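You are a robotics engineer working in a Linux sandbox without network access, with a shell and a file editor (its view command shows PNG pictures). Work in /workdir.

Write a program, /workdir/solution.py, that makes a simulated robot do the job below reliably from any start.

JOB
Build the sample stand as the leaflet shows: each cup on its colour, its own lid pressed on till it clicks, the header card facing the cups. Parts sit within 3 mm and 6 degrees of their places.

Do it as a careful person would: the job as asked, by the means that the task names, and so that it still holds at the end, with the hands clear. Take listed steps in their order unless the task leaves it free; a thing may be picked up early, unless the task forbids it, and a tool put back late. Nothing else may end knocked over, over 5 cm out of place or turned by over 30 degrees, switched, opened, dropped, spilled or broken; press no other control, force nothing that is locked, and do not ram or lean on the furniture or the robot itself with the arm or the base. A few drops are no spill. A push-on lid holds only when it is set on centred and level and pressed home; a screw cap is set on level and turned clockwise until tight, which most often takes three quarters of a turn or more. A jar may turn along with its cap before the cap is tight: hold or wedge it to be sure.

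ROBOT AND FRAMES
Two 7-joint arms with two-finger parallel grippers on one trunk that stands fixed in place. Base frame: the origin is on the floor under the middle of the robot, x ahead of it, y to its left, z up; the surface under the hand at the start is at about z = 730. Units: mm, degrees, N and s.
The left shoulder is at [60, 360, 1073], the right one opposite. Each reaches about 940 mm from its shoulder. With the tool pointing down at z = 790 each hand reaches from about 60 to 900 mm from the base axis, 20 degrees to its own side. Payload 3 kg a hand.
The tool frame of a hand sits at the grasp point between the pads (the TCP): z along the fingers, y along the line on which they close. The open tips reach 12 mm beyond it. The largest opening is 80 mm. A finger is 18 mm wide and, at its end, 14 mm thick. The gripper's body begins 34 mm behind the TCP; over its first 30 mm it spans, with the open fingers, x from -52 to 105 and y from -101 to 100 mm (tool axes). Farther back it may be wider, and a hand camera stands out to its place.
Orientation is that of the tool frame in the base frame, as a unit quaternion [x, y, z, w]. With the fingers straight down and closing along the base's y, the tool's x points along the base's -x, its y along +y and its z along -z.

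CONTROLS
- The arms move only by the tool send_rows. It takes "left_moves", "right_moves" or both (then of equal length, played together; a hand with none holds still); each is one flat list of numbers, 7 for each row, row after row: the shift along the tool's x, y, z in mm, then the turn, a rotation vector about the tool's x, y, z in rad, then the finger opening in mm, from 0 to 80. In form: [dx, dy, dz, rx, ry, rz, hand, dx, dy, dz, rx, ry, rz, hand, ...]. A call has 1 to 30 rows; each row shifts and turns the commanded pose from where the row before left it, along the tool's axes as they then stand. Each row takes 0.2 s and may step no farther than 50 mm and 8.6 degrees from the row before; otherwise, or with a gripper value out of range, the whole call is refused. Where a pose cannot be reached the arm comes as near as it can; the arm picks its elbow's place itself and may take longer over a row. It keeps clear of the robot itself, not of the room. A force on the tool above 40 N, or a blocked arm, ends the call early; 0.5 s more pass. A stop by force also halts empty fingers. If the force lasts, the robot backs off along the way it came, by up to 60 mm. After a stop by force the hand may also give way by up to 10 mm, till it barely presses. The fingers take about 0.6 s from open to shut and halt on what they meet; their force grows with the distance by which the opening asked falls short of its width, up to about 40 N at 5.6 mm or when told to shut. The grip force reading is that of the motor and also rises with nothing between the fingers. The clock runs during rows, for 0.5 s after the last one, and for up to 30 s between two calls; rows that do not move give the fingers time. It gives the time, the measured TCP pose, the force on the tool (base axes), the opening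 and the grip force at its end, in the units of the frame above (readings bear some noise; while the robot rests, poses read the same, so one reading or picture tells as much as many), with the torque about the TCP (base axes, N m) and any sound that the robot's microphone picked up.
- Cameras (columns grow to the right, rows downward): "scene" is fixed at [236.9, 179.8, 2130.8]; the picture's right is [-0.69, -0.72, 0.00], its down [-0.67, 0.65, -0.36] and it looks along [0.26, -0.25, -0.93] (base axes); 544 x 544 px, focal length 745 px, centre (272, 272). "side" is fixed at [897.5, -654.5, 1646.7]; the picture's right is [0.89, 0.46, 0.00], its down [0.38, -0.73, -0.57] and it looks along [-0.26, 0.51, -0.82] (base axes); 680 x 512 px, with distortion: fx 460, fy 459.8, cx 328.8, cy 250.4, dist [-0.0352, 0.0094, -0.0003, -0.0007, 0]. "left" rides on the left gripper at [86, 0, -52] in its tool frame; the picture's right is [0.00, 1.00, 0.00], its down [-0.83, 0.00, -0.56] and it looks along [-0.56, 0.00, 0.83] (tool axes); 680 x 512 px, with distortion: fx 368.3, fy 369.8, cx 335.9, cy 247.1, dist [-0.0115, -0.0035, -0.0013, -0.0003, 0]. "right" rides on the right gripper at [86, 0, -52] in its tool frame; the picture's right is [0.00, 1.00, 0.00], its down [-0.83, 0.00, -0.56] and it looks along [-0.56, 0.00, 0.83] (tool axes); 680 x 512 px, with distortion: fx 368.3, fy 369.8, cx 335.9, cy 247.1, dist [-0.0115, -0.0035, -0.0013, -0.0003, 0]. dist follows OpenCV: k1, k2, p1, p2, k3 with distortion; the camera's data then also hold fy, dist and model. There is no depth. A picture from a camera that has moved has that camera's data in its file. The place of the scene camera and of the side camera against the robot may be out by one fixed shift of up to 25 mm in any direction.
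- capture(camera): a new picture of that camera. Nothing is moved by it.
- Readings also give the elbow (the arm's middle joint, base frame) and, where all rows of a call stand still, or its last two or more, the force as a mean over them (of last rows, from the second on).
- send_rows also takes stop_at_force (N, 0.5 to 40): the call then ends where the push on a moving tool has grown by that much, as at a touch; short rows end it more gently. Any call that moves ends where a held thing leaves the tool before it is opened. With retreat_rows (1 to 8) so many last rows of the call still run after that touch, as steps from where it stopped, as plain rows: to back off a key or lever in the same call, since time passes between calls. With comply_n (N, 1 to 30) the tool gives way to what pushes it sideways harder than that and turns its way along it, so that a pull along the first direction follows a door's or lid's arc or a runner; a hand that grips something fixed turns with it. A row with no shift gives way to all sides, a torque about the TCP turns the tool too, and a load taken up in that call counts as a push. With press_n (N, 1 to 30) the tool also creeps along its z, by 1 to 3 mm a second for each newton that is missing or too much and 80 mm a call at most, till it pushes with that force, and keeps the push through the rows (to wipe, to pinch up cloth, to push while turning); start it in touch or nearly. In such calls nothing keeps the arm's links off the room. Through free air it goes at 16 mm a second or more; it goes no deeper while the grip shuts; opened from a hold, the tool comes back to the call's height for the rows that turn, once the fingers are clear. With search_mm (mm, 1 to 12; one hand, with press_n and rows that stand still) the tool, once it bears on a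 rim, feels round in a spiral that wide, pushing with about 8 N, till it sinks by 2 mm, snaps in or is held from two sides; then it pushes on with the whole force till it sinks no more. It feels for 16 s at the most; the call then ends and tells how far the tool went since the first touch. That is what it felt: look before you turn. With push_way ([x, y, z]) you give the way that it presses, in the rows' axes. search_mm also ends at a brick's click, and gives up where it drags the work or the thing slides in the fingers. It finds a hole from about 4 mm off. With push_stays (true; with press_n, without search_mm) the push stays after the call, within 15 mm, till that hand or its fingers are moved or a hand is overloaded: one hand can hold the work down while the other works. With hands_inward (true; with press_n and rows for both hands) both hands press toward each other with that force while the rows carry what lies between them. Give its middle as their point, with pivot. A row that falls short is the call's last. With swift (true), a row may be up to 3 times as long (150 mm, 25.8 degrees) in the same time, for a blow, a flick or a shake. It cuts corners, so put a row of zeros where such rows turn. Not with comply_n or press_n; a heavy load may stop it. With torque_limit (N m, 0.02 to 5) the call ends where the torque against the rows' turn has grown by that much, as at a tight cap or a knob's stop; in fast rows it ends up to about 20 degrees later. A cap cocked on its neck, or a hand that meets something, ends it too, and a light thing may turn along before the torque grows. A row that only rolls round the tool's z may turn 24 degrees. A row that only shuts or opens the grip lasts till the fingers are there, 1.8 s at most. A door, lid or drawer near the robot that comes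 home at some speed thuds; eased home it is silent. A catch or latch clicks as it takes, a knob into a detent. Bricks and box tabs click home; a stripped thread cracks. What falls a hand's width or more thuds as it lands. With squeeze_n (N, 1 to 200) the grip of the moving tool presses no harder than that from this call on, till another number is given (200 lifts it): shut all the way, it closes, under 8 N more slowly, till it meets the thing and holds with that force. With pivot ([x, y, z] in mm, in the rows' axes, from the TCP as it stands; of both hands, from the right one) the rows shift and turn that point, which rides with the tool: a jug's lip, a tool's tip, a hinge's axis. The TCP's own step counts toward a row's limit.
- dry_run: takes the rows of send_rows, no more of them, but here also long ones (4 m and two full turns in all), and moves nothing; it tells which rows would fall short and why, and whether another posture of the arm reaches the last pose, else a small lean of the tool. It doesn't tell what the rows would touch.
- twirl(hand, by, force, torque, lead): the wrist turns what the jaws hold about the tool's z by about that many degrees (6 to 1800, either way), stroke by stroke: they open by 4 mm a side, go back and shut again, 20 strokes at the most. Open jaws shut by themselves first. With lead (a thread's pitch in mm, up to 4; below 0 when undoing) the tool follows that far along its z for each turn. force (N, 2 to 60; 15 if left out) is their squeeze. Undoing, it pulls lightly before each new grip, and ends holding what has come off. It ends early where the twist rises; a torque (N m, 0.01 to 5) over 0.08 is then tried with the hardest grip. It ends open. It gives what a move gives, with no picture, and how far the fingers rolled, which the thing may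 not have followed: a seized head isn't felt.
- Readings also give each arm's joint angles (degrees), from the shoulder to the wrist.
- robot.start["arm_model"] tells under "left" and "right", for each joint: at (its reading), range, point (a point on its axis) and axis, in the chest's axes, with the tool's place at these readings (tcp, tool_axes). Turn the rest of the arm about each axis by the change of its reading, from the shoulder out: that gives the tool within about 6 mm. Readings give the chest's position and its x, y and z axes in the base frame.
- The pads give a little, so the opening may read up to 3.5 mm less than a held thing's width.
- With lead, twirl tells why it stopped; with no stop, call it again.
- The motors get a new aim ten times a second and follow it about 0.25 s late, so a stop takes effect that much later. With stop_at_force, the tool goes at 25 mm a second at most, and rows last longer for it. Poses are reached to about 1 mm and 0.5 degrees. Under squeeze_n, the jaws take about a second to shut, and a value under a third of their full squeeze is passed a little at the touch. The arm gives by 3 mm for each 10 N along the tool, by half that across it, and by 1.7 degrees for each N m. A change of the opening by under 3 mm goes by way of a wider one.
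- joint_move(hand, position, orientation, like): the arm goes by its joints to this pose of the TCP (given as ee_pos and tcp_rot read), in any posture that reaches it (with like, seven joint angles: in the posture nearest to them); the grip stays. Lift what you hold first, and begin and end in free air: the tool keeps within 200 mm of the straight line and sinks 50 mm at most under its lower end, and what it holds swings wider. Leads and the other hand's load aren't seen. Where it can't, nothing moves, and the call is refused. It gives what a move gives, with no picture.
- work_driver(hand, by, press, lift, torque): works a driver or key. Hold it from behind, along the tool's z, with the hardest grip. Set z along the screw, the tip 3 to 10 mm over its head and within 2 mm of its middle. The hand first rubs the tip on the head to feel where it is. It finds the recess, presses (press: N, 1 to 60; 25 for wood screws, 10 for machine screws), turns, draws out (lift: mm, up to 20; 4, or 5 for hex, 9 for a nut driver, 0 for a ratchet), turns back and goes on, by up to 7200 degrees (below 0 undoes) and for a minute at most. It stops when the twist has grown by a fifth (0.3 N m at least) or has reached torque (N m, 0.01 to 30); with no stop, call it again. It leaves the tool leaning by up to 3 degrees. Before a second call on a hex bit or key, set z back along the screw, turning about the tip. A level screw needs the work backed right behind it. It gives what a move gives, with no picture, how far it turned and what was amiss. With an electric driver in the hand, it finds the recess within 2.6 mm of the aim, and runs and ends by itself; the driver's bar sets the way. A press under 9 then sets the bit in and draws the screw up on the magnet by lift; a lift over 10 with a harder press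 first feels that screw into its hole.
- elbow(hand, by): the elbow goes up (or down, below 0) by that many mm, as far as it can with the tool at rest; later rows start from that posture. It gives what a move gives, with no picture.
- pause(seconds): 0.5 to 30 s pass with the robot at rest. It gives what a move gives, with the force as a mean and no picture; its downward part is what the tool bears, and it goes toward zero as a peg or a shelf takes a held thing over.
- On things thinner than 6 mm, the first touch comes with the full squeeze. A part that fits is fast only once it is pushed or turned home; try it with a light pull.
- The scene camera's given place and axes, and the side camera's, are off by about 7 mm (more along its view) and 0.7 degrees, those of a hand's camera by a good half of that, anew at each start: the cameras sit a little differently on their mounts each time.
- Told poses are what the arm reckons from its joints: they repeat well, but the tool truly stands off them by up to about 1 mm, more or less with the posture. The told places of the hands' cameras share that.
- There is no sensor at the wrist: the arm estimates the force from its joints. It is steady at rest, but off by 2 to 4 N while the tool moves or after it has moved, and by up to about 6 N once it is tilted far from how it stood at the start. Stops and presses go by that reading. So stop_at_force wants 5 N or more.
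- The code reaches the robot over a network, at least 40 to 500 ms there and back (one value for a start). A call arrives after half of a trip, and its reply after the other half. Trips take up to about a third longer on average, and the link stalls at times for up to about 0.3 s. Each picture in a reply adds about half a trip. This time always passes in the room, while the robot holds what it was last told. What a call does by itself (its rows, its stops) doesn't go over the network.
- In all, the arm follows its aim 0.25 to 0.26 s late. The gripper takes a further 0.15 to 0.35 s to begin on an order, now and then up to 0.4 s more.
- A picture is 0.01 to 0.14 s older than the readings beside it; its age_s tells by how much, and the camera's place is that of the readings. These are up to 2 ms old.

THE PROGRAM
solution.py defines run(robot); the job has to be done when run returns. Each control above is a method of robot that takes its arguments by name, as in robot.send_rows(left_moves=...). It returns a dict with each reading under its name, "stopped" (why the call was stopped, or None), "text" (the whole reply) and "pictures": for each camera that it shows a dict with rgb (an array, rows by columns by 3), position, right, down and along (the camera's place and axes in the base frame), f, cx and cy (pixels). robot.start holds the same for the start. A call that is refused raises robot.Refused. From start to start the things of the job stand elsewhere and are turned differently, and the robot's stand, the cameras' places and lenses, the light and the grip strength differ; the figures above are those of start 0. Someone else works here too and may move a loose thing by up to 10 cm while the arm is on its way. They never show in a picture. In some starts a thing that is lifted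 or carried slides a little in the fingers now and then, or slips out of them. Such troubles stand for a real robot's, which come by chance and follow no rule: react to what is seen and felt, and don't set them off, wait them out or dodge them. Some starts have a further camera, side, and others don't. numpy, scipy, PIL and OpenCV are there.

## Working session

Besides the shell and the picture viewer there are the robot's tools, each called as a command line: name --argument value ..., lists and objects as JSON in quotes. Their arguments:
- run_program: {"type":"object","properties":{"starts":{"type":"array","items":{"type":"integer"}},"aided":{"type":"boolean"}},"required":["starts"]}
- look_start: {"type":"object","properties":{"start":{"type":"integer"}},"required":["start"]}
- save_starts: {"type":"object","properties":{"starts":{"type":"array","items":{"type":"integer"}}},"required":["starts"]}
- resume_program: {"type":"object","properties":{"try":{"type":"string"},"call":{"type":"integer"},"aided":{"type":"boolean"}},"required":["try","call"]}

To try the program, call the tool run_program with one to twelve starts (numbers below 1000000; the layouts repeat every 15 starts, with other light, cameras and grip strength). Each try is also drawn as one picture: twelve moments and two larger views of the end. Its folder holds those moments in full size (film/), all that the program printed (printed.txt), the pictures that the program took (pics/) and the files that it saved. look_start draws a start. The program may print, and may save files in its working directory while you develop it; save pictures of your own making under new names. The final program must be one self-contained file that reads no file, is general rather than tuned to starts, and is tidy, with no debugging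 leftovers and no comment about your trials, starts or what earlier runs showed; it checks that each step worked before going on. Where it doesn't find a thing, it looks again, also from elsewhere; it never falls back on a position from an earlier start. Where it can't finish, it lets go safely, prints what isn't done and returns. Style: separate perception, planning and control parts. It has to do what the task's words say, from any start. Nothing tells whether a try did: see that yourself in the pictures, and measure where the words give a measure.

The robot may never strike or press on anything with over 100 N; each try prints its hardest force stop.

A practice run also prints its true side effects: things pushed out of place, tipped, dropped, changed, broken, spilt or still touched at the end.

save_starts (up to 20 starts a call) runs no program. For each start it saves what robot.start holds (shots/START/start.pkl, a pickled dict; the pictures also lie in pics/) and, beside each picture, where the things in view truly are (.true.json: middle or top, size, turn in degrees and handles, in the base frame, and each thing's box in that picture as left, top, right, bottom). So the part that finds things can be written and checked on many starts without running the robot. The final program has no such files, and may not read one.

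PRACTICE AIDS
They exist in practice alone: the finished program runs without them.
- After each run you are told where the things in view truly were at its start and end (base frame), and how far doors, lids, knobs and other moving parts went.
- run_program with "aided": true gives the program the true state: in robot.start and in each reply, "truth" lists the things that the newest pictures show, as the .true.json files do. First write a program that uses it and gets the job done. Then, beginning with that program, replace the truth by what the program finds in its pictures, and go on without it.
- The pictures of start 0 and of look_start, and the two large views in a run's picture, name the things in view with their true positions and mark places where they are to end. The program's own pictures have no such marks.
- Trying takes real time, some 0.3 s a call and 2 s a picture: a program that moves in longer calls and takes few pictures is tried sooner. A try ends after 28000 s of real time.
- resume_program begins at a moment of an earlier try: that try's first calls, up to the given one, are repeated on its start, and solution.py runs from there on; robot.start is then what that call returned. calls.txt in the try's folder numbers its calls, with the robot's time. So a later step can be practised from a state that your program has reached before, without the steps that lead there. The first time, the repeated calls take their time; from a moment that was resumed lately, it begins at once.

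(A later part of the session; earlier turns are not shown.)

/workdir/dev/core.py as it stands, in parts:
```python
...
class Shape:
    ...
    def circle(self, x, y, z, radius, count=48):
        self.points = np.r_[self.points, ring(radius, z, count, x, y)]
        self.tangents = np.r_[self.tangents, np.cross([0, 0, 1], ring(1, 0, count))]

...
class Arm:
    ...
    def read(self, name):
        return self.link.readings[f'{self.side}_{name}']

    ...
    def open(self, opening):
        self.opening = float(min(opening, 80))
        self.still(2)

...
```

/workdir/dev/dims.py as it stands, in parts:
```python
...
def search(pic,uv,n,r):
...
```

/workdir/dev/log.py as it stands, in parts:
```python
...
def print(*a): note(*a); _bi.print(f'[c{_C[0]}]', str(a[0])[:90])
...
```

```bash
cd /workdir; cat > dev/mos.py <<'EOF'
import sys,cv2,glob,numpy as np
run=sys.argv[1]; ims=[]
for n in sys.argv[2:]:
    f=glob.glob(f'/workdir/runs/{run}/pics/{int(n):03d}_*.png')[0]; im=cv2.imread(f); cv2.putText(im,n,(5,25),0,.8,(0,255,255),2); ims.append(im)
c=2 if len(ims)<5 else 3
while len(ims)%c: ims.append(np.zeros_like(ims[0]))
m=np.vstack([np.hstack(ims[i:i+c]) for i in range(0,len(ims),c)])
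if c==3: m=cv2.resize(m,None,fx=.75,fy=.75,interpolation=cv2.INTER_AREA)
cv2.imwrite('/tmp/v.png',m)
EOF
python3 dev/mos.py 045_start46 687 691 698 701 704 717 720 723 728; sed -n 628,664p runs/045_start46/calls.txt | tr '\n' ';'
```

```text
628 1057.8 s send_rows;629 1058.8 s send_rows;630 1059.8 s send_rows;631 1060.9 s send_rows;632 1061.9 s send_rows;633 1063.0 s send_rows;634 1064.8 s send_rows;635 1066.4 s send_rows;636 1068.3 s send_rows;637 1069.6 s send_rows;638 1070.8 s send_rows;639 1071.0 s capture;640 1074.7 s dry_run;641 1074.9 s dry_run;642 1078.1 s send_rows;643 1078.3 s capture;644 1079.4 s send_rows;645 1080.5 s send_rows;646 1083.9 s send_rows;647 1085.3 s send_rows;648 1086.8 s pause;649 1088.2 s send_rows;650 1088.3 s capture;651 1088.6 s dry_run;652 1092.2 s send_rows;653 1092.4 s capture;654 1092.7 s dry_run;655 1095.4 s send_rows;656 1095.5 s capture;657 1097.9 s send_rows;658 1099.3 s send_rows;659 1100.8 s send_rows;660 1102.2 s send_rows;661 1103.4 s send_rows;662 1104.9 s send_rows;663 1105.0 s dry_run;664 1109.8 s send_rows;
```

View /tmp/v.png

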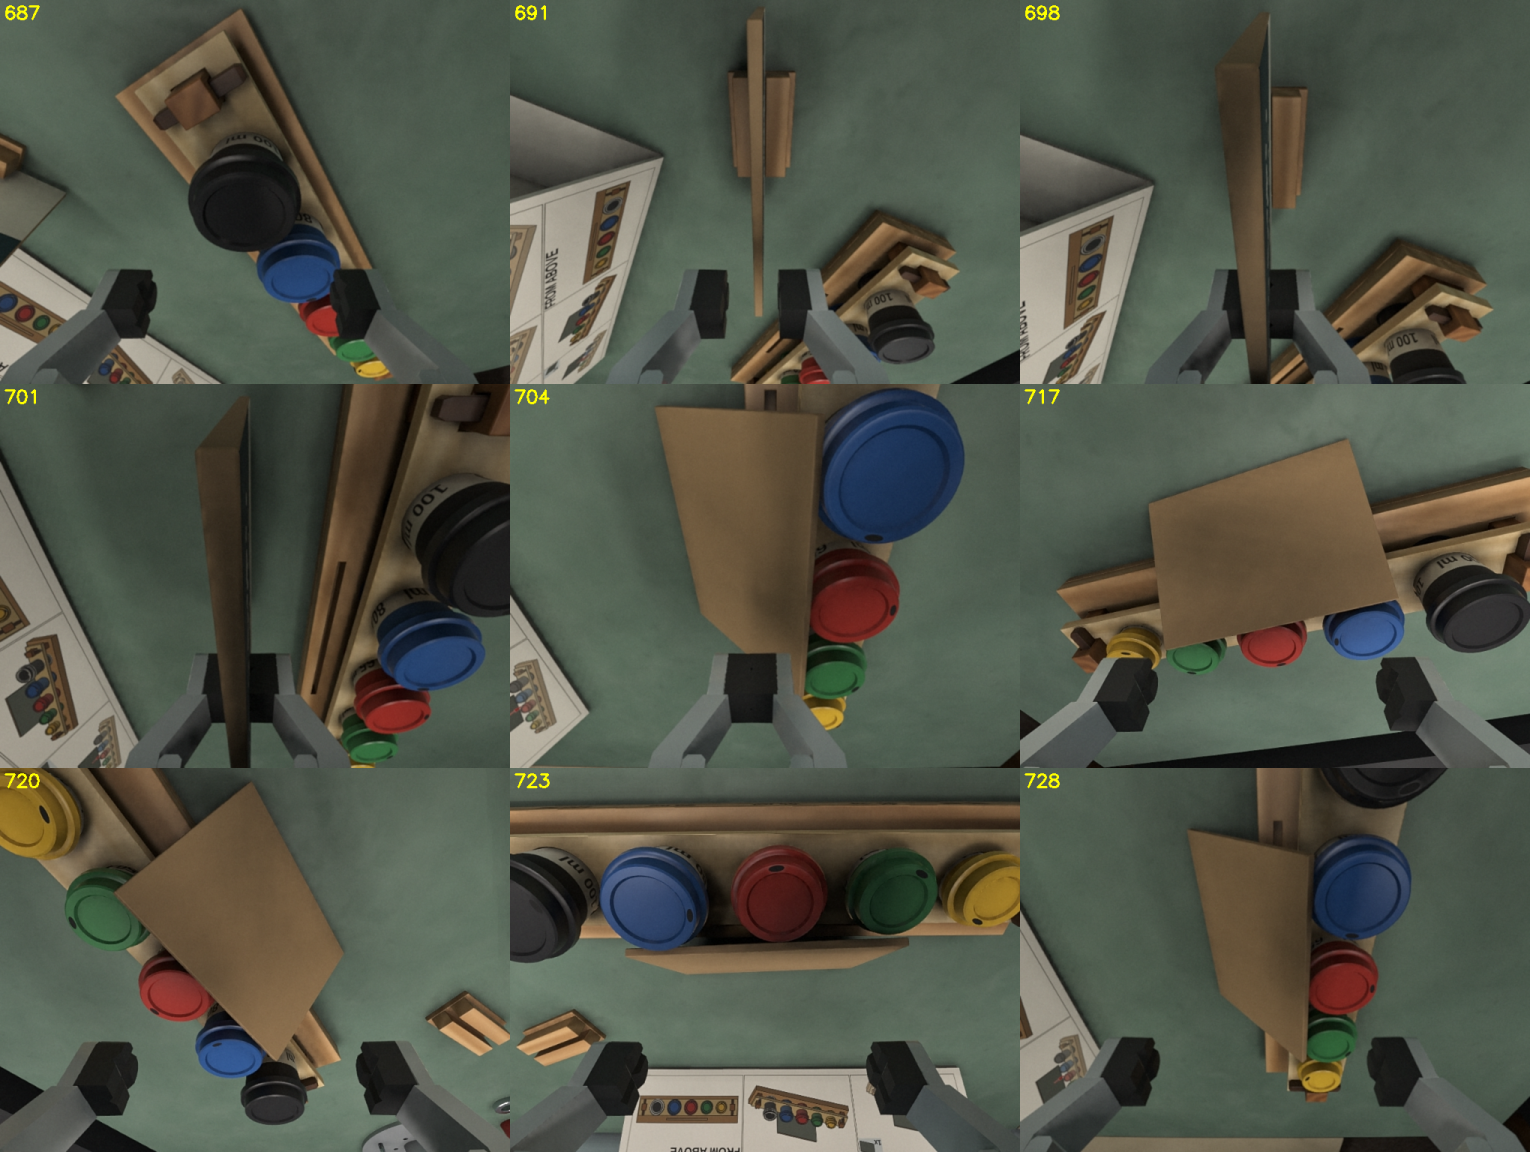

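```bash
cd /workdir; cat runs/045_start49/printed.txt; ls runs/045_start49/film; cat dev/skip.py; cat -n src/f_control.py; grep -n -i "stop\|block" runs/045_start49/calls.txt | head
```

```text
Trouble: the right arm was stopped in row 2 (right hand): the arm was blocked (forearm on something outside); the commanded pose is now the measured one.
Trouble: the black cup is not in the fingers as it was taken.
Trouble: the yellow lid is not where it was.
The stand is built.
00_0s.png
01_58s.png
02_109s.png
03_155s.png
04_219s.png
05_325s.png
06_416s.png
07_573s.png
08_797s.png
09_1071s.png
10_1189s.png
11_1334s.png
_SKIP = []
_oldsteps = Assembly.steps
Assembly.steps = lambda self: [(s, t) for s, t in _oldsteps(self) if t not in _SKIP]
_oldloose = Workbench.loose
Workbench.loose = lambda self: [t for t in _oldloose(self) if t not in _SKIP]
_oldsurvey = Workbench.survey
def _survey(self):
    _oldsurvey(self)
    for t in self.loose():
        if t.pose is None:
            print(f'LOST {t} (pictures up to {_N[0]})')
            if t.kind in ('upright', 'shelf'): raise SystemExit
            _SKIP.append(t)
            if t.kind == 'cup': _SKIP.append(self.lids[COLOURS.index(t.colour)])
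Workbench.survey = _survey
_oldrun = run
def run(robot):
    try: _oldrun(robot)
    except SystemExit: pass
import traceback as _tb
_oldbuild = Assembly.build
def _build(self):
    try: _oldbuild(self)
    except Exception: note(_tb.format_exc()); raise
Assembly.build = _build
     1	
     2	
     3	# ======================================================================================
     4	# Control: one arm's moves, grip and camera
     5	# ======================================================================================
     6	
     7	class Trouble(Exception):
     8	    """A step went wrong in a way that another try may mend."""
     9	
    10	
    11	class Slip(Trouble):
    12	    """The robot felt a held thing leave the fingers."""
    13	
    14	
    15	class Link:
    16	    """The robot, its newest readings, and a count of the snaps and clicks that it has heard."""
    17	
    18	    def __init__(self, robot):
    19	        self.robot, self.readings, self.snaps = robot, robot.start, 0
    20	
    21	    def call(self, control, **arguments):
    22	        try:
    23	            reply = getattr(self.robot, control)(**arguments)
    24	        except self.robot.Refused as refusal:
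    25	            raise Trouble(f'the robot refuses: {refusal}') from refusal
    26	        if 'left_ee_pos' in reply:
    27	            self.readings = reply
    28	        self.snaps += bool(re.search('heard:.*(snap|click)', reply['text']))
    29	        return reply
    30	
    31	
    32	def rows_through(start, poses, step, angle=8.0):
    33	    """Row steps (mm and rad, along the tool's axes) that lead in straight lines through the poses."""
    34	    rows = []
    35	    for goal in poses:
    36	        change = untwist(inverse(start) @ goal)
    37	        count = int(max(np.linalg.norm(change[:3]) / step, np.linalg.norm(change[3:]) / angle)) + 1
    38	        for index in range(count):
    39	            turned = twist([0, 0, 0, *(change[3:] * index / count)])
    40	            rows.append([*(change[:3] / count @ turned[:3, :3]), *np.radians(change[3:] / count)])
    41	        start = goal
    42	    return rows
    43	
    44	
    45	class Arm:
    46	    def __init__(self, link, side):
    47	        self.link, self.side = link, side
    48	        self.camera = Camera()
    49	        self.opening = 80.0
    50	        self.exact = None
    51	        self.first_posture = list(self.read('joint angles'))
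    52	
    53	    def read(self, name):
    54	        return self.link.readings[f'{self.side}_{name}']
    55	
    56	    @property
    57	    def pose(self):
    58	        """The tool's pose; a picture taken since the last move tells its turn more finely than the readings."""
    59	        if self.exact is not None:
    60	            return self.exact
    61	        pose = shift(*self.read('ee_pos'))
    62	        pose[:3, :3] = Rotation.from_quat(self.read('tcp_rot')).as_matrix()
    63	        return pose
    64	
    65	    @property
    66	    def width(self):
    67	        return self.read('width')
    68	
    69	    @property
    70	    def force(self):
    71	        return np.array(self.read('ft_force'))
    72	
    73	    @property
    74	    def roll(self):
    75	        return SIDES[self.side] * (self.read('joint angles')[-1] - ROLL_MIDDLE)
    76	
    77	    @property
    78	    def twisted(self):
    79	        """Whether upper arm or forearm have wound themselves far round, toward the ends of their joints."""
    80	        return np.abs(self.read('joint angles')[:5:2]).max() > 105
    81	
    82	    def route(self, goal, height):
    83	        return route(self.side, self.pose, goal, height, self.roll)
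    84	
    85	    def moves(self, rows):
    86	        return {f'{self.side}_moves': [float(value) for row in rows for value in (*row, self.opening)]}
    87	
    88	    def send(self, rows, **options):
    89	        """Plays the rows. Returns the last reply."""
    90	        self.exact = None
    91	        for first in range(0, len(rows), 30):
    92	            reply = self.link.call('send_rows', **self.moves(rows[first:first + 30]), **options)
    93	            if reply['stopped']:
    94	                break
    95	        return reply
    96	
    97	    def play(self, rows, **options):
    98	        """Plays rows that nothing should stop."""
    99	        stopped = self.send(rows, **options)['stopped']
   100	        if stopped:
   101	            raise (Slip if 'left the tool' in stopped else Trouble)(f'the {self.side} arm was {stopped}')
   102	
   103	    def still(self, count=1, **options):
   104	        return self.send([[0.0] * 6] * count, **options)
   105	
   106	    def reaches(self, poses):
   107	        rows = rows_through(self.pose, poses[::-1 - len(poses) // 24][::-1], 400, 70)
   108	        return 'every row is in reach' in self.link.call('dry_run', **self.moves(rows[:30]))['text']
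   109	
   110	    def move(self, *poses, step=45.0):
   111	        """Moves through free air."""
   112	        self.play(rows_through(self.pose, poses, step))
   113	        distance, angle = gap(self.pose, poses[-1])
   114	        if distance > 8 or angle > 4:
   115	            raise Trouble(f'the {self.side} arm falls short of its goal')
   116	
   117	    def swing(self, goal):
   118	        """Goes by the joints to a pose, in a posture like the first one. Returns whether it could."""
   119	        try:
   120	            self.link.call('joint_move', hand=self.side, position=goal[:3, 3].tolist(), like=self.first_posture,
   121	                           orientation=Rotation.from_matrix(goal[:3, :3]).as_quat().tolist())
   122	        except Trouble:
   123	            return False
   124	        self.exact = None
   125	        return True
   126	
   127	    def shift_rows(self, shifts, step):
   128	        return rows_through(self.pose, [shift(*total) @ self.pose for total in np.cumsum(shifts, axis=0)], step)
   129	
   130	    def slide(self, *shifts, step=20.0, **options):
   131	        """Shifts the tool along the base's axes and leaves its turn alone."""
   132	        self.play(self.shift_rows(shifts, step), **options)
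   133	
   134	    def feel(self, way, force=6.0, step=3.0):
   135	        """Moves slowly by a shift or till it touches, and eases a push. Returns how far short it stopped."""
   136	        goal, before, along = self.pose[:3, 3] + way, self.force, way / np.linalg.norm(way)
   137	        self.send(self.shift_rows([way], step), stop_at_force=force)
   138	        short = (goal - self.pose[:3, 3]) @ along
   139	        if (before - self.force) @ along > 6:
   140	            self.slide(-1.5 * along)
   141	        return short
   142	
   143	    def press(self, way, force, seconds=0.6, **options):
   144	        """Pushes in a direction with a force."""
   145	        self.still(round(seconds / 0.2), press_n=force, push_way=(way @ self.pose[:3, :3]).tolist(), **options)
   146	
   147	    def settle(self, goal, back, point=(0, 0, 0), tolerance=0.35, tries=5):
   148	        """Brings a point that rides with the tool (in its axes) to its place at the goal. The arm moves in
   149	        small jumps, so it backs off and comes again till it is near enough."""
   150	        way = back / np.linalg.norm(back)
   151	        self.move(goal, step=10.0)
   152	        if gap(goal, self.pose)[1] > 0.55:
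   153	            self.move(shift(*back) @ goal, goal, step=10.0)
   154	        for _ in range(tries):
   155	            error = apply(goal, point) - apply(self.pose, point)
   156	            if np.linalg.norm(error - (error @ way) * way) < tolerance and abs(error @ way) < 1.2:
   157	                break
   158	            self.slide(back + 0.75 * error, -back)
   159	
   160	    def shut(self, force, opening=0.0):
   161	        """Shuts the fingers with a force, but no farther than to an opening, and lets them come to rest."""
   162	        self.opening = opening
   163	        self.still(2 if force > 8 else 1, squeeze_n=force)
   164	        for _ in range(6):
   165	            before = self.width
   166	            self.link.call('pause', seconds=0.8)
   167	            if abs(before - self.width) < 0.4:
   168	                break
   169	
   170	    def open(self, opening):
   171	        self.opening = float(min(opening, 80))
   172	        self.still(2)
   173	
   174	    def look(self):
   175	        data = self.link.call('capture', camera=self.side)['pictures'][self.side]
   176	        picture = Picture(data, self.camera, self.pose, self.width)
   177	        self.exact = picture.tool
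   178	        return picture
```

View /workdir/runs/045_start49/film.png

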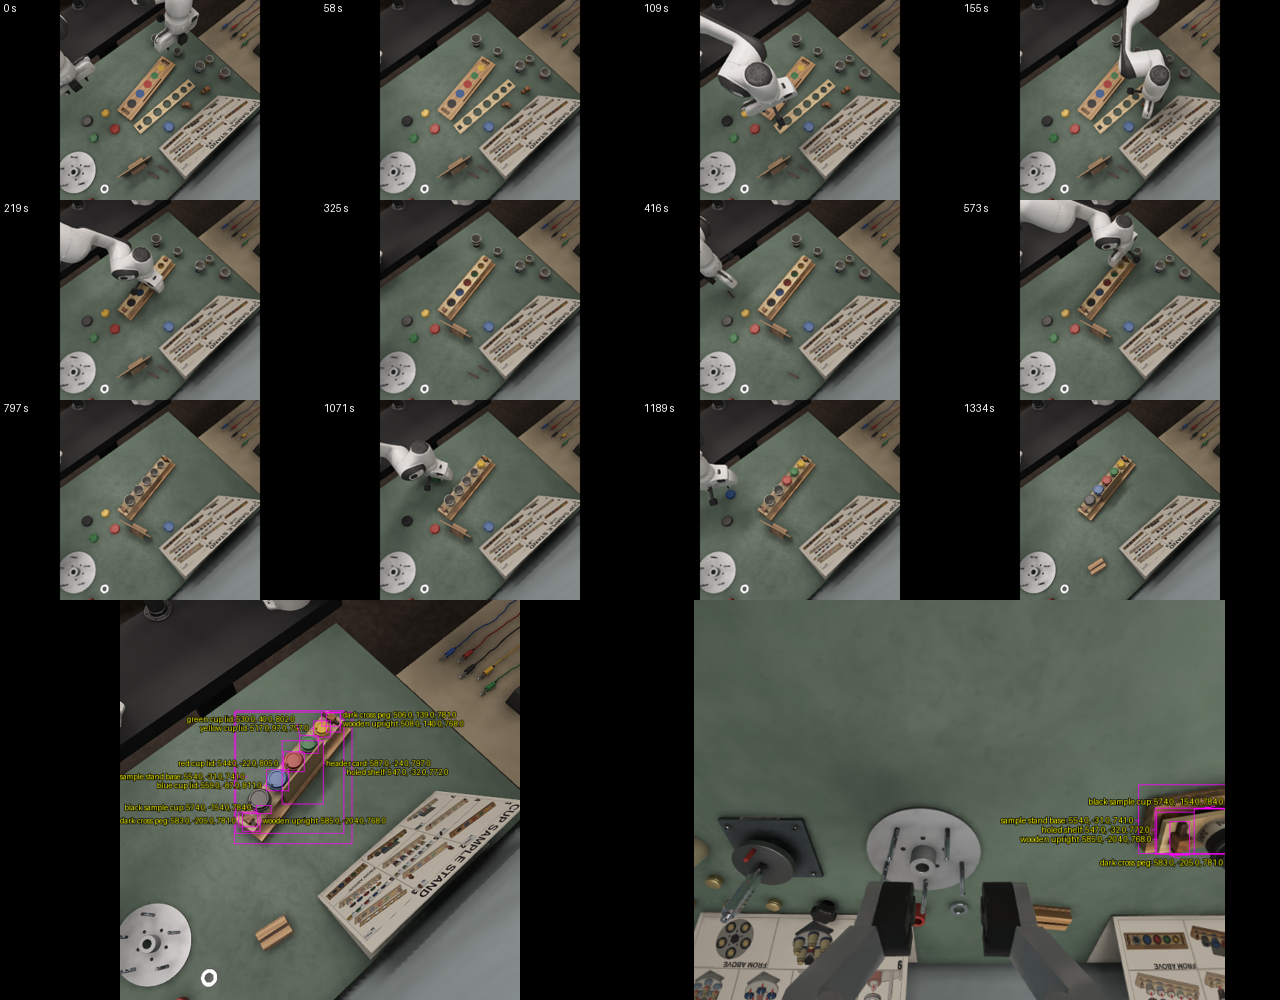

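```bash
cd /workdir; cat > dev/caps.py <<'EOF'
import glob,re,os,sys,json
import numpy as np
run,t0,t1=sys.argv[1],float(sys.argv[2]),float(sys.argv[3])
calls=[l.split() for l in open(f'/workdir/runs/{run}/calls.txt')]
pics=sorted((int(os.path.basename(p).split('_')[0]),p) for p in glob.glob(f'/workdir/runs/{run}/pics/*.json'))
pics=[p for p in pics if p[0]>0]; k=0; out=''
for c in calls:
    inn=t0<float(c[1])<t1
    if c[3]=='capture':
        if inn:
            d=json.load(open(pics[k][1])); R=np.array([d['right'],d['down'],d['along']]).T
            M=np.array([[0,1,0],[-.83,0,-.56],[-.56,0,.83]]).T; T=R@M.T; p=np.array(d['position'])-T@[86,0,-52]
            out+=f"\n{c[0]} {c[1]} {os.path.basename(pics[k][1])[:-5]} tcp {p.round()} z {T[:,2].round(2)} x {T[:,0].round(2)} | "
        k+=1
    elif inn: out+=f"{c[0]}:{c[3][0]}@{float(c[1]):.0f} "
print(out)
EOF
python3 dev/caps.py 045_start49 255 500
```

```text
148:s@259 149:s@260 150:s@261 151:s@263 152:s@264 153:s@265 154:d@268 155:d@268 156:s@275 157:s@276 
158 276.4 183_right tcp [ 904. -248.  811.] z [ 0.55  0.42 -0.72] x [0.57 0.44 0.69] | 159:s@278 160:s@279 161:s@280 162:s@282 163:d@282 164:s@288 165:s@290 166:d@290 167:s@293 
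168 293.1 194_left tcp [ 400.  400. 1000.] z [ 0.  0. -1.] x [-1.   -0.01 -0.  ] | 169:d@293 170:s@296 
171 296.1 197_left tcp [ 399.  109. 1001.] z [ 0.  0. -1.] x [-1. -0. -0.] | 172:d@296 173:s@298 
174 298.6 200_left tcp [ 650.  109. 1001.] z [ 0.01 -0.   -1.  ] x [-1.    0.01 -0.01] | 175:d@299 176:s@303 177:j@306 178:d@306 179:s@309 
180 308.9 207_left tcp [ 649.  398. 1001.] z [ 0. -0. -1.] x [-1.  0. -0.] | 181:d@309 182:s@312 
183 312.6 210_left tcp [ 810.  431. 1041.] z [-0.   -0.01 -1.  ] x [ 0.    1.   -0.01] | 184:d@313 185:s@316 
186 315.7 213_left tcp [560. 300. 960.] z [-0.   -0.01 -1.  ] x [-0.    1.   -0.01] | 187:d@316 188:s@319 
189 319.3 216_left tcp [660. 170. 981.] z [ 0.  0. -1.] x [0.97 0.26 0.  ] | 190:d@320 191:s@325 192:d@325 193:s@328 
194 327.9 222_right tcp [ 399. -400. 1001.] z [ 0.01  0.   -1.  ] x [-1.   -0.   -0.01] | 195:d@328 196:s@331 
197 330.9 225_right tcp [ 401. -111. 1000.] z [ 0.  0. -1.] x [-1.  0. -0.] | 198:d@331 199:s@333 
200 333.4 228_right tcp [ 650. -109. 1002.] z [ 0.01 -0.   -1.  ] x [-1.    0.   -0.01] | 201:d@334 202:s@336 
203 336.4 231_right tcp [ 651. -401.  999.] z [ 0.  0. -1.] x [-1. -0. -0.] | 204:d@337 205:s@339 206:j@343 207:d@343 208:s@347 
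209 347.0 238_right tcp [ 810. -431. 1040.] z [-0.01  0.   -1.  ] x [-0.01 -1.   -0.  ] | 210:d@347 211:s@350 
212 350.1 241_right tcp [ 559. -302.  960.] z [ 0.  0. -1.] x [ 0. -1. -0.] | 213:d@350 214:s@354 
215 353.8 244_right tcp [ 660. -170.  981.] z [-0.  0. -1.] x [ 0.97 -0.25 -0.  ] | 216:d@374 217:d@374 218:s@381 219:s@386 
220 386.1 250_right tcp [ 902. -252.  812.] z [ 0.54  0.43 -0.72] x [0.57 0.45 0.69] | 221:s@387 222:s@388 223:s@390 224:s@392 225:p@393 226:s@394 
227 394.1 258_right tcp [ 902. -249.  761.] z [ 0.55  0.43 -0.72] x [0.57 0.44 0.69] | 228:d@394 229:s@401 
230 401.1 261_right tcp [ 527. -352.  775.] z [-0.04  0.68 -0.73] x [-0.06  0.73  0.68] | 231:d@402 232:s@405 
233 405.5 264_right tcp [ 407. -289.  769.] z [-0.72  0.01 -0.7 ] x [-0.7   0.01  0.72] | 234:s@408 235:s@409 236:s@410 237:s@412 238:d@412 239:s@416 
240 416.3 272_right tcp [ 374. -263.  895.] z [-0.  0. -1.] x [-0.26  0.97  0.  ] | 241:d@416 242:s@420 
243 419.9 275_right tcp [ 355. -288.  894.] z [ 0.01 -0.   -1.  ] x [-1.    0.   -0.01] | 244:d@420 245:s@424 
246 423.6 278_right tcp [ 374. -312.  895.] z [-0.  0. -1.] x [-0.26 -0.97 -0.  ] | 247:d@424 248:s@427 
249 427.3 281_right tcp [ 401. -301.  895.] z [-0.  0. -1.] x [ 0.87 -0.5  -0.01] | 250:d@428 251:d@428 252:s@432 
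253 432.2 285_right tcp [ 358. -287.  808.] z [ 0. -0. -1.] x [1.   0.02 0.  ] | 254:s@433 255:s@434 256:s@436 257:s@438 258:p@439 259:s@440 
260 440.4 293_right tcp [ 356. -288.  759.] z [-0.01 -0.   -1.  ] x [ 1.    0.02 -0.01] | 261:d@441 262:s@444 
263 444.0 296_right tcp [ 513. -224.  801.] z [-0.02 -0.01 -1.  ] x [ 0.98  0.22 -0.03] | 264:s@446 265:s@450 
266 449.7 299_right tcp [ 563. -209.  791.] z [-0.02 -0.   -1.  ] x [ 0.98  0.22 -0.02] | 
267 450.1 300_right tcp [ 563. -210.  791.] z [-0.02 -0.   -1.  ] x [ 0.98  0.22 -0.02] | 268:s@452 269:s@453 270:s@454 
271 454.3 304_right tcp [ 563. -210.  850.] z [-0.02 -0.   -1.  ] x [ 0.98  0.22 -0.02] | 272:d@463 273:d@463 274:d@463 275:s@470 
276 469.7 310_right tcp [ 896. -308.  811.] z [ 0.31  0.14 -0.94] x [-0.86 -0.39 -0.35] | 277:s@471 278:s@472 279:s@473 280:s@475 281:p@477 282:s@478 
283 477.7 317_right tcp [ 896. -306.  761.] z [ 0.31  0.14 -0.94] x [-0.86 -0.39 -0.35] | 284:d@478 285:s@484 
286 484.0 320_right tcp [ 496. -336.  775.] z [ 0.24  0.24 -0.94] x [-0.66 -0.66 -0.35] | 287:d@485 288:s@488 
289 488.1 324_right tcp [ 362. -307.  769.] z [ 0.46  0.47 -0.76] x [-0.53 -0.53 -0.66] | 290:s@490 291:s@492 292:s@493 293:s@494 294:d@494 295:s@496 
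```

```bash
cd /workdir; cp solution.py dev/clean_045.py; cat > solution.py <<'EOF'
import cv2
def run(robot):
    print(robot.start['text'])
    r = robot.capture(camera='scene')
    cv2.imwrite('scene.png', r['pictures']['scene']['rgb'][..., ::-1])
    print(r['text'][:1500])
EOF
```

```text
(no output)
```

resume_program --try "045_start49" --call 161

```text
start 49: the program ran to its end; ended at 280 s after 1 calls; force stops 0; side effects: ss sign is still touched; picture: runs/046_start49/film.png
truly, at the start (base frame, mm): sample stand base middle [554.0, -31.0, 741.0], turned -77.0 degrees; holed shelf middle [694.0, -24.0, 734.0], turned -89.0 degrees; wooden upright middle [775.0, 190.0, 758.0], turned 165.0 degrees; dark cross peg middle [924.0, -240.0, 734.0], turned -70.0 degrees; wooden upright middle [769.0, 56.0, 758.0], turned -55.0 degrees; dark cross peg middle [915.0, -295.0, 734.0], turned 114.0 degrees; header card middle [834.0, -326.0, 793.0], turned -99.0 degrees; yellow sample cup middle [659.0, 331.0, 751.0], turned -125.0 degrees; green sample cup middle [507.0, 230.0, 753.0], turned 137.0 degrees; red sample cup middle [773.0, 330.0, 755.0], turned -23.0 degrees; blue sample cup middle [657.0, 254.0, 758.0], turned -7.0 degrees; black sample cup middle [376.0, 185.0, 762.0], turned -126.0 degrees; yellow cup lid middle [519.0, -290.0, 737.0], turned -89.0 degrees; green cup lid middle [585.0, -410.0, 737.0], turned -19.0 degrees; red cup lid middle [618.0, -302.0, 737.0], turned 36.0 degrees; blue cup lid middle [790.0, -86.0, 737.0], turned -1.0 degrees
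truly, at the end (base frame, mm): sample stand base middle [554.0, -31.0, 741.0], turned -77.0 degrees; holed shelf middle [547.0, -32.0, 772.0], turned -77.0 degrees; wooden upright middle [508.0, 140.0, 768.0], turned 103.0 degrees; dark cross peg middle [924.0, -240.0, 734.0], turned -70.0 degrees; wooden upright middle [586.0, -204.0, 768.0], turned 103.0 degrees; dark cross peg middle [915.0, -295.0, 734.0], turned 114.0 degrees; header card middle [708.0, -219.0, 793.0], turned -159.0 degrees; yellow sample cup middle [659.0, 331.0, 751.0], turned -125.0 degrees; green sample cup middle [507.0, 230.0, 753.0], turned 137.0 degrees; red sample cup middle [773.0, 330.0, 755.0], turned -23.0 degrees; blue sample cup middle [657.0, 254.0, 758.0], turned -7.0 degrees; black sample cup middle [376.0, 185.0, 762.0], turned -126.0 degrees; yellow cup lid middle [519.0, -290.0, 737.0], turned -89.0 degrees; green cup lid middle [585.0, -410.0, 737.0], turned -19.0 degrees; red cup lid middle [618.0, -302.0, 737.0], turned 36.0 degrees; blue cup lid middle [790.0, -86.0, 737.0], turned -1.0 degrees
time_s: 280.3
left_ee_pos: [401.5, 520.3, 1021.2]
left_tcp_rot: [0.003, 1.0, 0.0, 0.0]
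left_ft_force: [0.4, 0.0, -0.2]
left_mean force: [0.25, 0.27, -0.07]
left_ft_torque: [0.04, -0.05, 0.09]
left_width: 35.7
left_finger_force: 0.0
left_joint angles: [-67.3, -34.7, 41.4, 152.2, 26.4, 58.2, -46.3]
left_elbow: [60.9, 220.0, 1367.9]
right_ee_pos: [908.8, -249.5, 773.1]
right_tcp_rot: [0.876, 0.294, 0.363, -0.121]
right_ft_force: [2.0, -1.1, 1.5]
right_mean force: [2.15, -1.03, 1.64]
right_ft_torque: [0.03, 0.36, 0.22]
right_width: 29.4
right_finger_force: 0.1
right_joint angles: [-24.5, 90.8, 55.9, 56.4, -47.9, 18.4, -208.4]
right_elbow: [374.9, -429.0, 1022.0]
left joints allow a turn about the tool's z of: [230.0, -190.0]
the right forearm leant on something, up to 11 N
chest position: [-0.2, 0.3, 1072.9]
chest axes: [[1.0, 0.0, 0.0002], [0.0, 1.0, -0.0001], [-0.0002, 0.0001, 1.0]]
hardest press of base, trunk or arm so far: 44 N
stops so far: 1
taken
```

resume_program --try "045_start49" --call 225

```text
start 49: the program ran to its end; ended at 393 s after 1 calls; force stops 0; side effects: ss key0 is still touched; picture: runs/047_start49/film.png
truly, at the start (base frame, mm): sample stand base middle [554.0, -31.0, 741.0], turned -77.0 degrees; holed shelf middle [694.0, -24.0, 734.0], turned -89.0 degrees; wooden upright middle [775.0, 190.0, 758.0], turned 165.0 degrees; dark cross peg middle [924.0, -240.0, 734.0], turned -70.0 degrees; wooden upright middle [769.0, 56.0, 758.0], turned -55.0 degrees; dark cross peg middle [915.0, -295.0, 734.0], turned 114.0 degrees; header card middle [834.0, -326.0, 793.0], turned -99.0 degrees; yellow sample cup middle [659.0, 331.0, 751.0], turned -125.0 degrees; green sample cup middle [507.0, 230.0, 753.0], turned 137.0 degrees; red sample cup middle [773.0, 330.0, 755.0], turned -23.0 degrees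; blue sample cup middle [657.0, 254.0, 758.0], turned -7.0 degrees; black sample cup middle [376.0, 185.0, 762.0], turned -126.0 degrees; yellow cup lid middle [519.0, -290.0, 737.0], turned -89.0 degrees; green cup lid middle [585.0, -410.0, 737.0], turned -19.0 degrees; red cup lid middle [618.0, -302.0, 737.0], turned 36.0 degrees; blue cup lid middle [790.0, -86.0, 737.0], turned -1.0 degrees
truly, at the end (base frame, mm): sample stand base middle [554.0, -31.0, 741.0], turned -77.0 degrees; holed shelf middle [547.0, -32.0, 772.0], turned -77.0 degrees; wooden upright middle [508.0, 140.0, 768.0], turned 103.0 degrees; dark cross peg middle [923.0, -231.0, 735.0], turned -50.0 degrees; dark cross peg middle [915.0, -295.0, 734.0], turned 114.0 degrees; header card middle [708.0, -219.0, 793.0], turned -159.0 degrees; yellow sample cup middle [659.0, 331.0, 751.0], turned -125.0 degrees; green sample cup middle [507.0, 230.0, 753.0], turned 137.0 degrees; red sample cup middle [773.0, 330.0, 755.0], turned -23.0 degrees; blue sample cup middle [657.0, 254.0, 758.0], turned -7.0 degrees; black sample cup middle [376.0, 185.0, 762.0], turned -126.0 degrees; yellow cup lid middle [519.0, -290.0, 737.0], turned -89.0 degrees; green cup lid middle [585.0, -410.0, 737.0], turned -19.0 degrees; red cup lid middle [618.0, -302.0, 737.0], turned 36.0 degrees; blue cup lid middle [790.0, -86.0, 737.0], turned -1.0 degrees; black cup lid middle [490.0, -386.0, 737.0], turned 80.0 degrees
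time_s: 393.0
left_ee_pos: [398.9, 519.7, 1022.1]
left_tcp_rot: [-0.002, 1.0, 0.0, 0.0]
left_ft_force: [0.8, 1.1, -0.2]
left_mean force: [0.93, 1.18, -0.06]
left_ft_torque: [-0.04, -0.05, 0.01]
left_width: 80.0
left_finger_force: 0.0
left_joint angles: [-14.7, -27.6, -10.5, 153.7, -6.1, 53.6, -20.3]
left_elbow: [-16.1, 356.0, 1390.9]
right_ee_pos: [903.3, -249.5, 745.6]
right_tcp_rot: [0.876, 0.301, 0.356, -0.121]
right_ft_force: [0.3, -0.8, 0.8]
right_mean force: [0.22, -0.73, 0.86]
right_ft_torque: [0.2, 0.06, 0.11]
right_width: 8.2
right_finger_force: 23.5
right_joint angles: [13.6, 77.4, -12.4, 51.7, 77.1, 28.1, 93.3]
right_elbow: [380.9, -301.0, 1063.0]
chest position: [-0.0, 0.2, 1072.9]
chest axes: [[1.0, 0.0, 0.0], [0.0, 1.0, 0.0], [0.0, 0.0, 1.0]]
hardest press of base, trunk or arm so far: 44 N
stops so far: 1
taken
```

View /workdir/runs/046_start49/scene.png

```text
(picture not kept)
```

```bash
cd /workdir; cp dev/clean_045.py solution.py; grep -h "leant\|forearm\|blocked" runs/*/log.txt | cut -c1-220 | tail -30; python3 - <<'EOF'
import pickle,glob
d=pickle.load(open(glob.glob('shots/*/start.pkl')[0],'rb'))
print(d['arm_model']['right'])
EOF
```

```text
[c169 p46 448s]   send_rows {} the right forearm leant on something, up to 33 N | hardest press of base, trunk or arm so far: 31 N
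{'at': [-0.38, -5.26, 0.61, 133.48, 0.07, 51.76, 0.16], 'range': [[-164.0, 164.0], [-99.0, 99.0], [-164.0, 164.0], [6.0, 174.0], [-164.0, 164.0], [-33.0, 179.0], [-209.0, 119.0]], 'point': [[60.0, -360.0, 0.0], [60.0, -360.0, 0.0], [31.0, -359.8, 314.7], [113.2, -359.5, 322.2], [465.9, -358.2, 149.5], [465.9, -358.2, 149.5], [553.9, -357.9, 42.5]], 'axis': [[0.0, 0.0, 1.0], [0.0066, 1.0, 0.0], [-0.0917, 0.0006, 0.9958], [-0.004, 1.0, -0.001], [0.7856, 0.0026, -0.6187], [-0.0032, 1.0, 0.0], [0.0003, 0.0, -1.0]], 'slides': [False, False, False, False, False, False, False], 'tcp': [554.0, -357.9, -57.5], 'tool_axes': [[-1.0, -0.0004, -0.0003], [-0.0004, 1.0, 0.0], [0.0003, 0.0, -1.0]]}
```

```bash
cd /workdir; cmp solution.py dev/clean_045.py; cat > dev/t70.py <<'EOF'
import pickle,glob,cv2,numpy as np,json,sys
from scipy.spatial.transform import Rotation as R
def fk(m,q):
    P=np.array(m['point'],float);A=np.array(m['axis'],float);t=np.array(m['tcp'],float);T=np.array(m['tool_axes'],float)
    for i in range(7):
        r=R.from_rotvec(A[i]/np.linalg.norm(A[i])*np.radians(q[i]-m['at'][i])).as_matrix();p=P[i].copy()
        P[i+1:]=(P[i+1:]-p)@r.T+p;A[i+1:]=A[i+1:]@r.T;t=(t-p)@r.T+p;T=T@r.T
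    return P+[0,0,1073],A,t+[0,0,1073],T
def draw(im,c,m,q):
    P,A,t,T=fk(m,q)
    def pr(p):
        d=p-np.array(c['position']);z=d@c['along'];return (int(2*(c['cx']+c['f']*(d@c['right'])/z)),int(2*(c['cy']+c['f']*(d@c['down'])/z))),2*c['f']/z
    for p in P: cv2.circle(im,pr(p)[0],3,(255,0,0),-1)
    for k,col in((1,(0,0,255)),(-1,(0,255,0))):
        for l,o in ((0,75),(60,75),(120,60),(180,40)):
            p,s=pr(P[5]+k*o*A[5]-l*A[4]);cv2.circle(im,p,int(55*s),col,1)
    z=T[2];way=P[5]-t;way-=(way@z)*z;way/=np.linalg.norm(way)
    print('joint',P[5].round(),'axis6',A[5].round(2),'z x way',np.cross(z,way).round(2),'way',way.round(2),'fore',(-A[4]).round(2))
d=pickle.load(open('/workdir/shots/0/start.pkl','rb'))
c=d['pictures']['scene'];im=cv2.resize(c['rgb'][...,::-1],None,fx=2,fy=2)
for s in('left','right'):draw(im,c,d['arm_model'][s],d[s+'_joint angles'])
c=json.load(open('/workdir/runs/045_start49/pics/000_scene.json'));i2=cv2.resize(cv2.imread('/workdir/runs/046_start49/scene.png'),None,fx=2,fy=2)
draw(i2,c,d['arm_model']['right'],[-24.5, 90.8, 55.9, 56.4, -47.9, 18.4, -208.4])
draw(i2.copy(),c,d['arm_model']['right'],[13.6, 77.4, -12.4, 51.7, 77.1, 28.1, 93.3])
cv2.imwrite('/tmp/v.png',np.hstack([im[:900,:800],i2[188:,:800]]))
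EOF
python3 dev/t70.py
```

```text
joint [ 412.  100. 1234.] axis6 [0.59 0.81 0.  ] z x way [0.59 0.81 0.  ] way [-0.81  0.59 -0.  ] fore [ 0.65 -0.48 -0.58]
joint [ 424. -444. 1215.] axis6 [ 0.23  0.97 -0.  ] z x way [ 0.23  0.97 -0.  ] way [-0.97  0.23  0.  ] fore [-0.75  0.17  0.64]
joint [ 723. -338.  865.] axis6 [-0.26  0.91  0.33] z x way [-0.26  0.91  0.33] way [-0.78  0.   -0.62] fore [-0.78 -0.4   0.47]
joint [ 733. -271.  891.] axis6 [0.53 0.49 0.7 ] z x way [0.53 0.49 0.7 ] way [-0.65  0.76 -0.04] fore [-0.79 -0.02  0.61]
```

View /tmp/v.png

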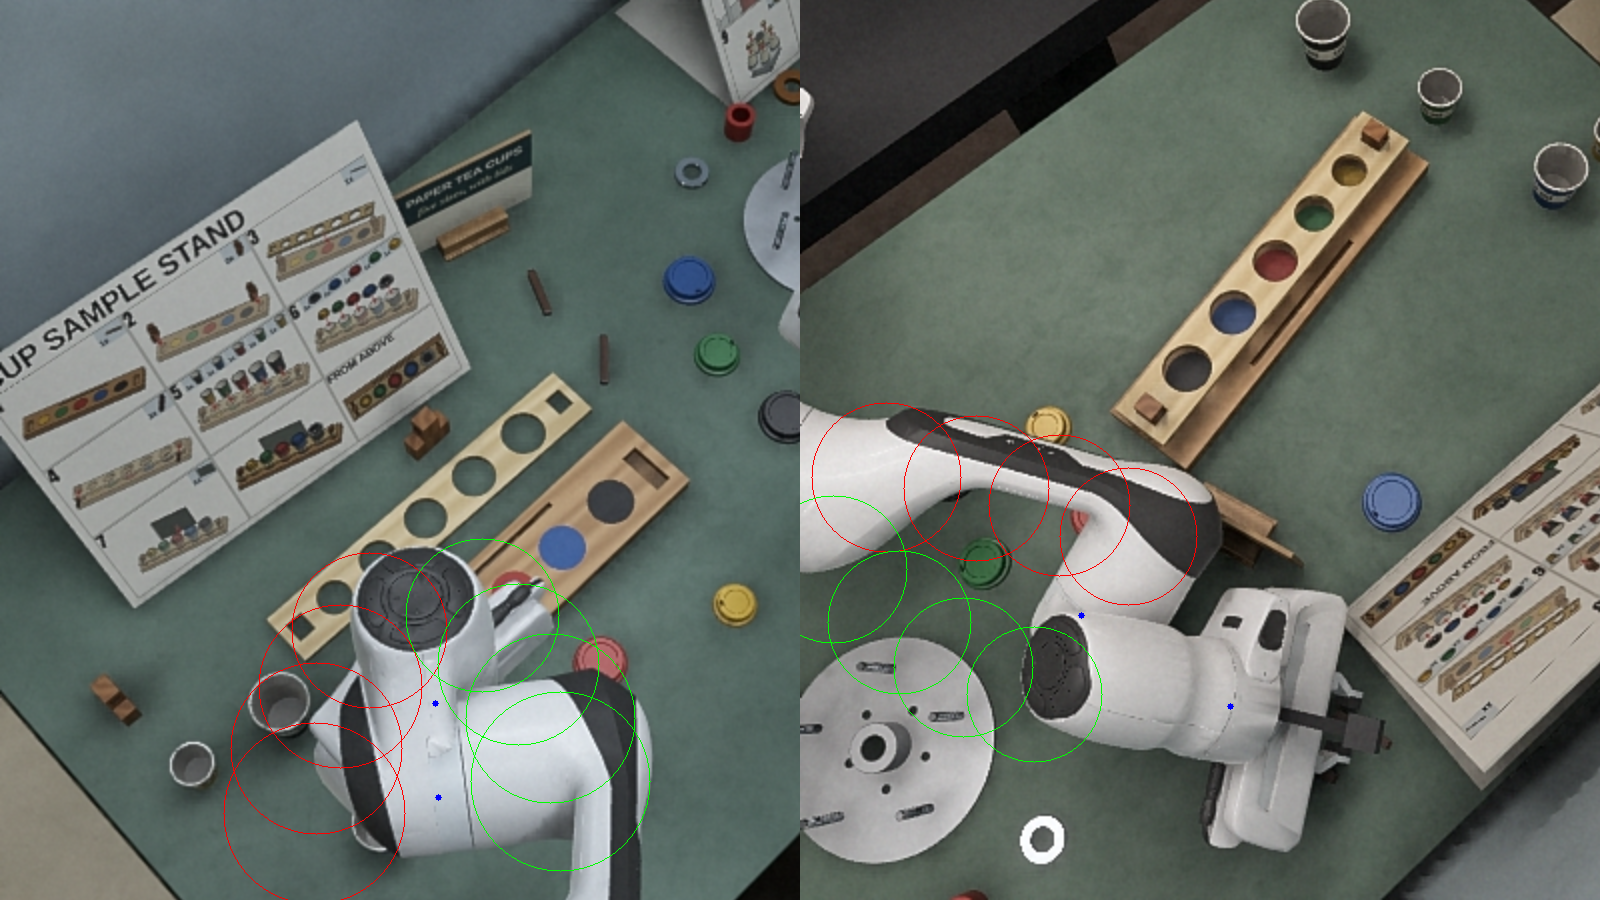

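```bash
cd /workdir; python3 - <<'EOF'
import glob,re,numpy as np
rows=[]
for f in sorted(glob.glob('runs/0[34]*/log.txt')):
    L=open(f).read().split('\n')
    m=[(i,l) for i,l in enumerate(L) if 'misfit peg' in l]
    for (i,a),(j,b) in zip(m,m[1:]):
        ca,cb=[int(re.search(r'c(\d+)',x).group(1)) for x in (a,b)]
        if 0<cb-ca<=5:
            v=[np.array(re.search(r'\[([^\[\]]*)\]$',x).group(1).split(),float) for x in (a,b)]
            rows.append((f[5:-8],ca,v[0][1],v[1][1]))
r=np.array([x[2:] for x in rows]); print(len(r),'pre',r[:,0].mean().round(2),r[:,0].std().round(2),'post',r[:,1].mean().round(2),r[:,1].std().round(2), 'diff',(r[:,1]-r[:,0]).mean().round(2),(r[:,1]-r[:,0]).std().round(2))
print([x for x in rows if max(abs(x[2]),abs(x[3]))>1.3])
print(np.sort(r[:,1]).round(1))
EOF
ls shots/0/pics; head -c 600 shots/0/pics/000_scene.true.json; echo; cat dev/t26.py; cat dev/st.py; ls -d runs/04[0-3]*
```

```text
69 pre 0.22 0.95 post 0.04 1.11 diff -0.18 0.49
[('030_start12', 118, np.float64(-0.54), np.float64(-1.35)), ('030_start12', 139, np.float64(-1.04), np.float64(-1.94)), ('030_start15', 191, np.float64(-1.33), np.float64(-2.15)), ('030_start16', 272, np.float64(-0.76), np.float64(-1.34)), ('030_start17', 241, np.float64(1.75), np.float64(1.66)), ('030_start25', 121, np.float64(0.23), np.float64(-1.41)), ('031_start17', 147, np.float64(1.44), np.float64(1.4)), ('040_start25', 222, np.float64(0.25), np.float64(2.13)), ('040_start25', 248, np.float64(0.96), np.float64(1.77)), ('043_start18', 315, np.float64(1.46), np.float64(0.04)), ('043_start24', 306, np.float64(4.58), np.float64(4.17)), ('043_start24', 310, np.float64(4.17), np.float64(4.5))]
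[-2.2 -1.9 -1.4 -1.4 -1.3 -1.3 -1.  -1.  -1.  -1.  -1.  -1.  -1.  -0.9
 -0.9 -0.7 -0.6 -0.6 -0.4 -0.4 -0.4 -0.4 -0.4 -0.4 -0.3 -0.3 -0.3 -0.2
 -0.2 -0.2 -0.1 -0.1 -0.  -0.  -0.  -0.  -0.   0.   0.   0.   0.   0.1
  0.1  0.2  0.2  0.2  0.3  0.3  0.3  0.4  0.4  0.5  0.5  0.6  0.6  0.7
  0.7  0.8  0.8  0.8  0.8  1.   1.2  1.4  1.7  1.8  2.1  4.2  4.5]
000_left.json
000_left.png
000_left.true.json
000_right.json
000_right.png
000_right.true.json
000_scene.json
000_scene.png
000_scene.true.json
000_side.json
000_side.png
000_side.true.json
{"time_s": 0.0, "things": [{"name": "sample stand base", "centre": [596.0, -132.0, 741.0], "size": [396.0, 94.0, 22.0], "yaw": -89.0, "tilt": 0, "foot_top_z": [730.0, 752.0], "box": [168, 210, 345, 344]}, {"name": "holed shelf", "centre": [711.0, -126.0, 734.0], "size": [390.0, 58.0, 9.0], "yaw": -90.0, "tilt": 0, "foot_top_z": [730.0, 739.0], "box": [134, 186, 296, 331]}, {"name": "wooden upright", "centre": [776.0, 225.0, 758.0], "size": [18.0, 48.0, 55.0], "yaw": -89.0, "tilt": 0, "foot_top_z": [730.0, 785.0], "box": [45, 337, 71, 363]}, {"name": "dark cross peg", "centre": [715.0, -371.0, 
from st import *
import glob
for path in sorted(glob.glob('/workdir/runs/030_*'))+sorted(glob.glob('/workdir/runs/02[5-9]_*')):
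    sts=sorted(glob.glob(path+'/state_*.pkl'),key=lambda f:int(f.split('_')[-1][:-4]))
    for f in sts:
        b=bench(f[len('/workdir/runs/'):])
        if b.shelf.seat is not None: break
    else: continue
    out=[]
    for peg in b.pegs:
        if peg.pose is None or peg.seat is not None: out.append('-'); continue
        for u in b.uprights:
            seat=u.seat@shift(z=CROSS_HOLE_Z-4.4); targets=[(b.base.pose@seat@y,0) for y in symmetries(peg)]; ig=[b.shelf,*b.uprights]
            ps=b.planner.plans(peg,targets,ig)
            if ps: out.append(f'{ps[0].pick.side[0]}{ps[0].cost:.1f}')
            else:
                ps=b.planner.relays(peg,targets,ig); out.append(f'relay{ps[0].cost:.1f}' if ps else 'NONE' if b.planner.best_picks(peg) else 'nopick')
    print(path.split('/')[-1],out,flush=True)
from data import *
import time
_src=open('/workdir/dev/log.py').read(); import pickle as _pk
exec(_src[_src.index('def load_state'):_src.index('_oldplay =')])
class R: start={s+'_joint angles':[0]*7 for s in SIDES}
def bench(path):
    b=Assembly(R()); load_state(b,open('/workdir/runs/'+path,'rb').read()); return b
runs/040_start17
runs/040_start24
runs/040_start25
runs/040_start26
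runs/041_start17
runs/041_start24
runs/042_start13
runs/042_start18
runs/043_start13
runs/043_start17
runs/043_start18
runs/043_start21
runs/043_start24
runs/043_start8
```

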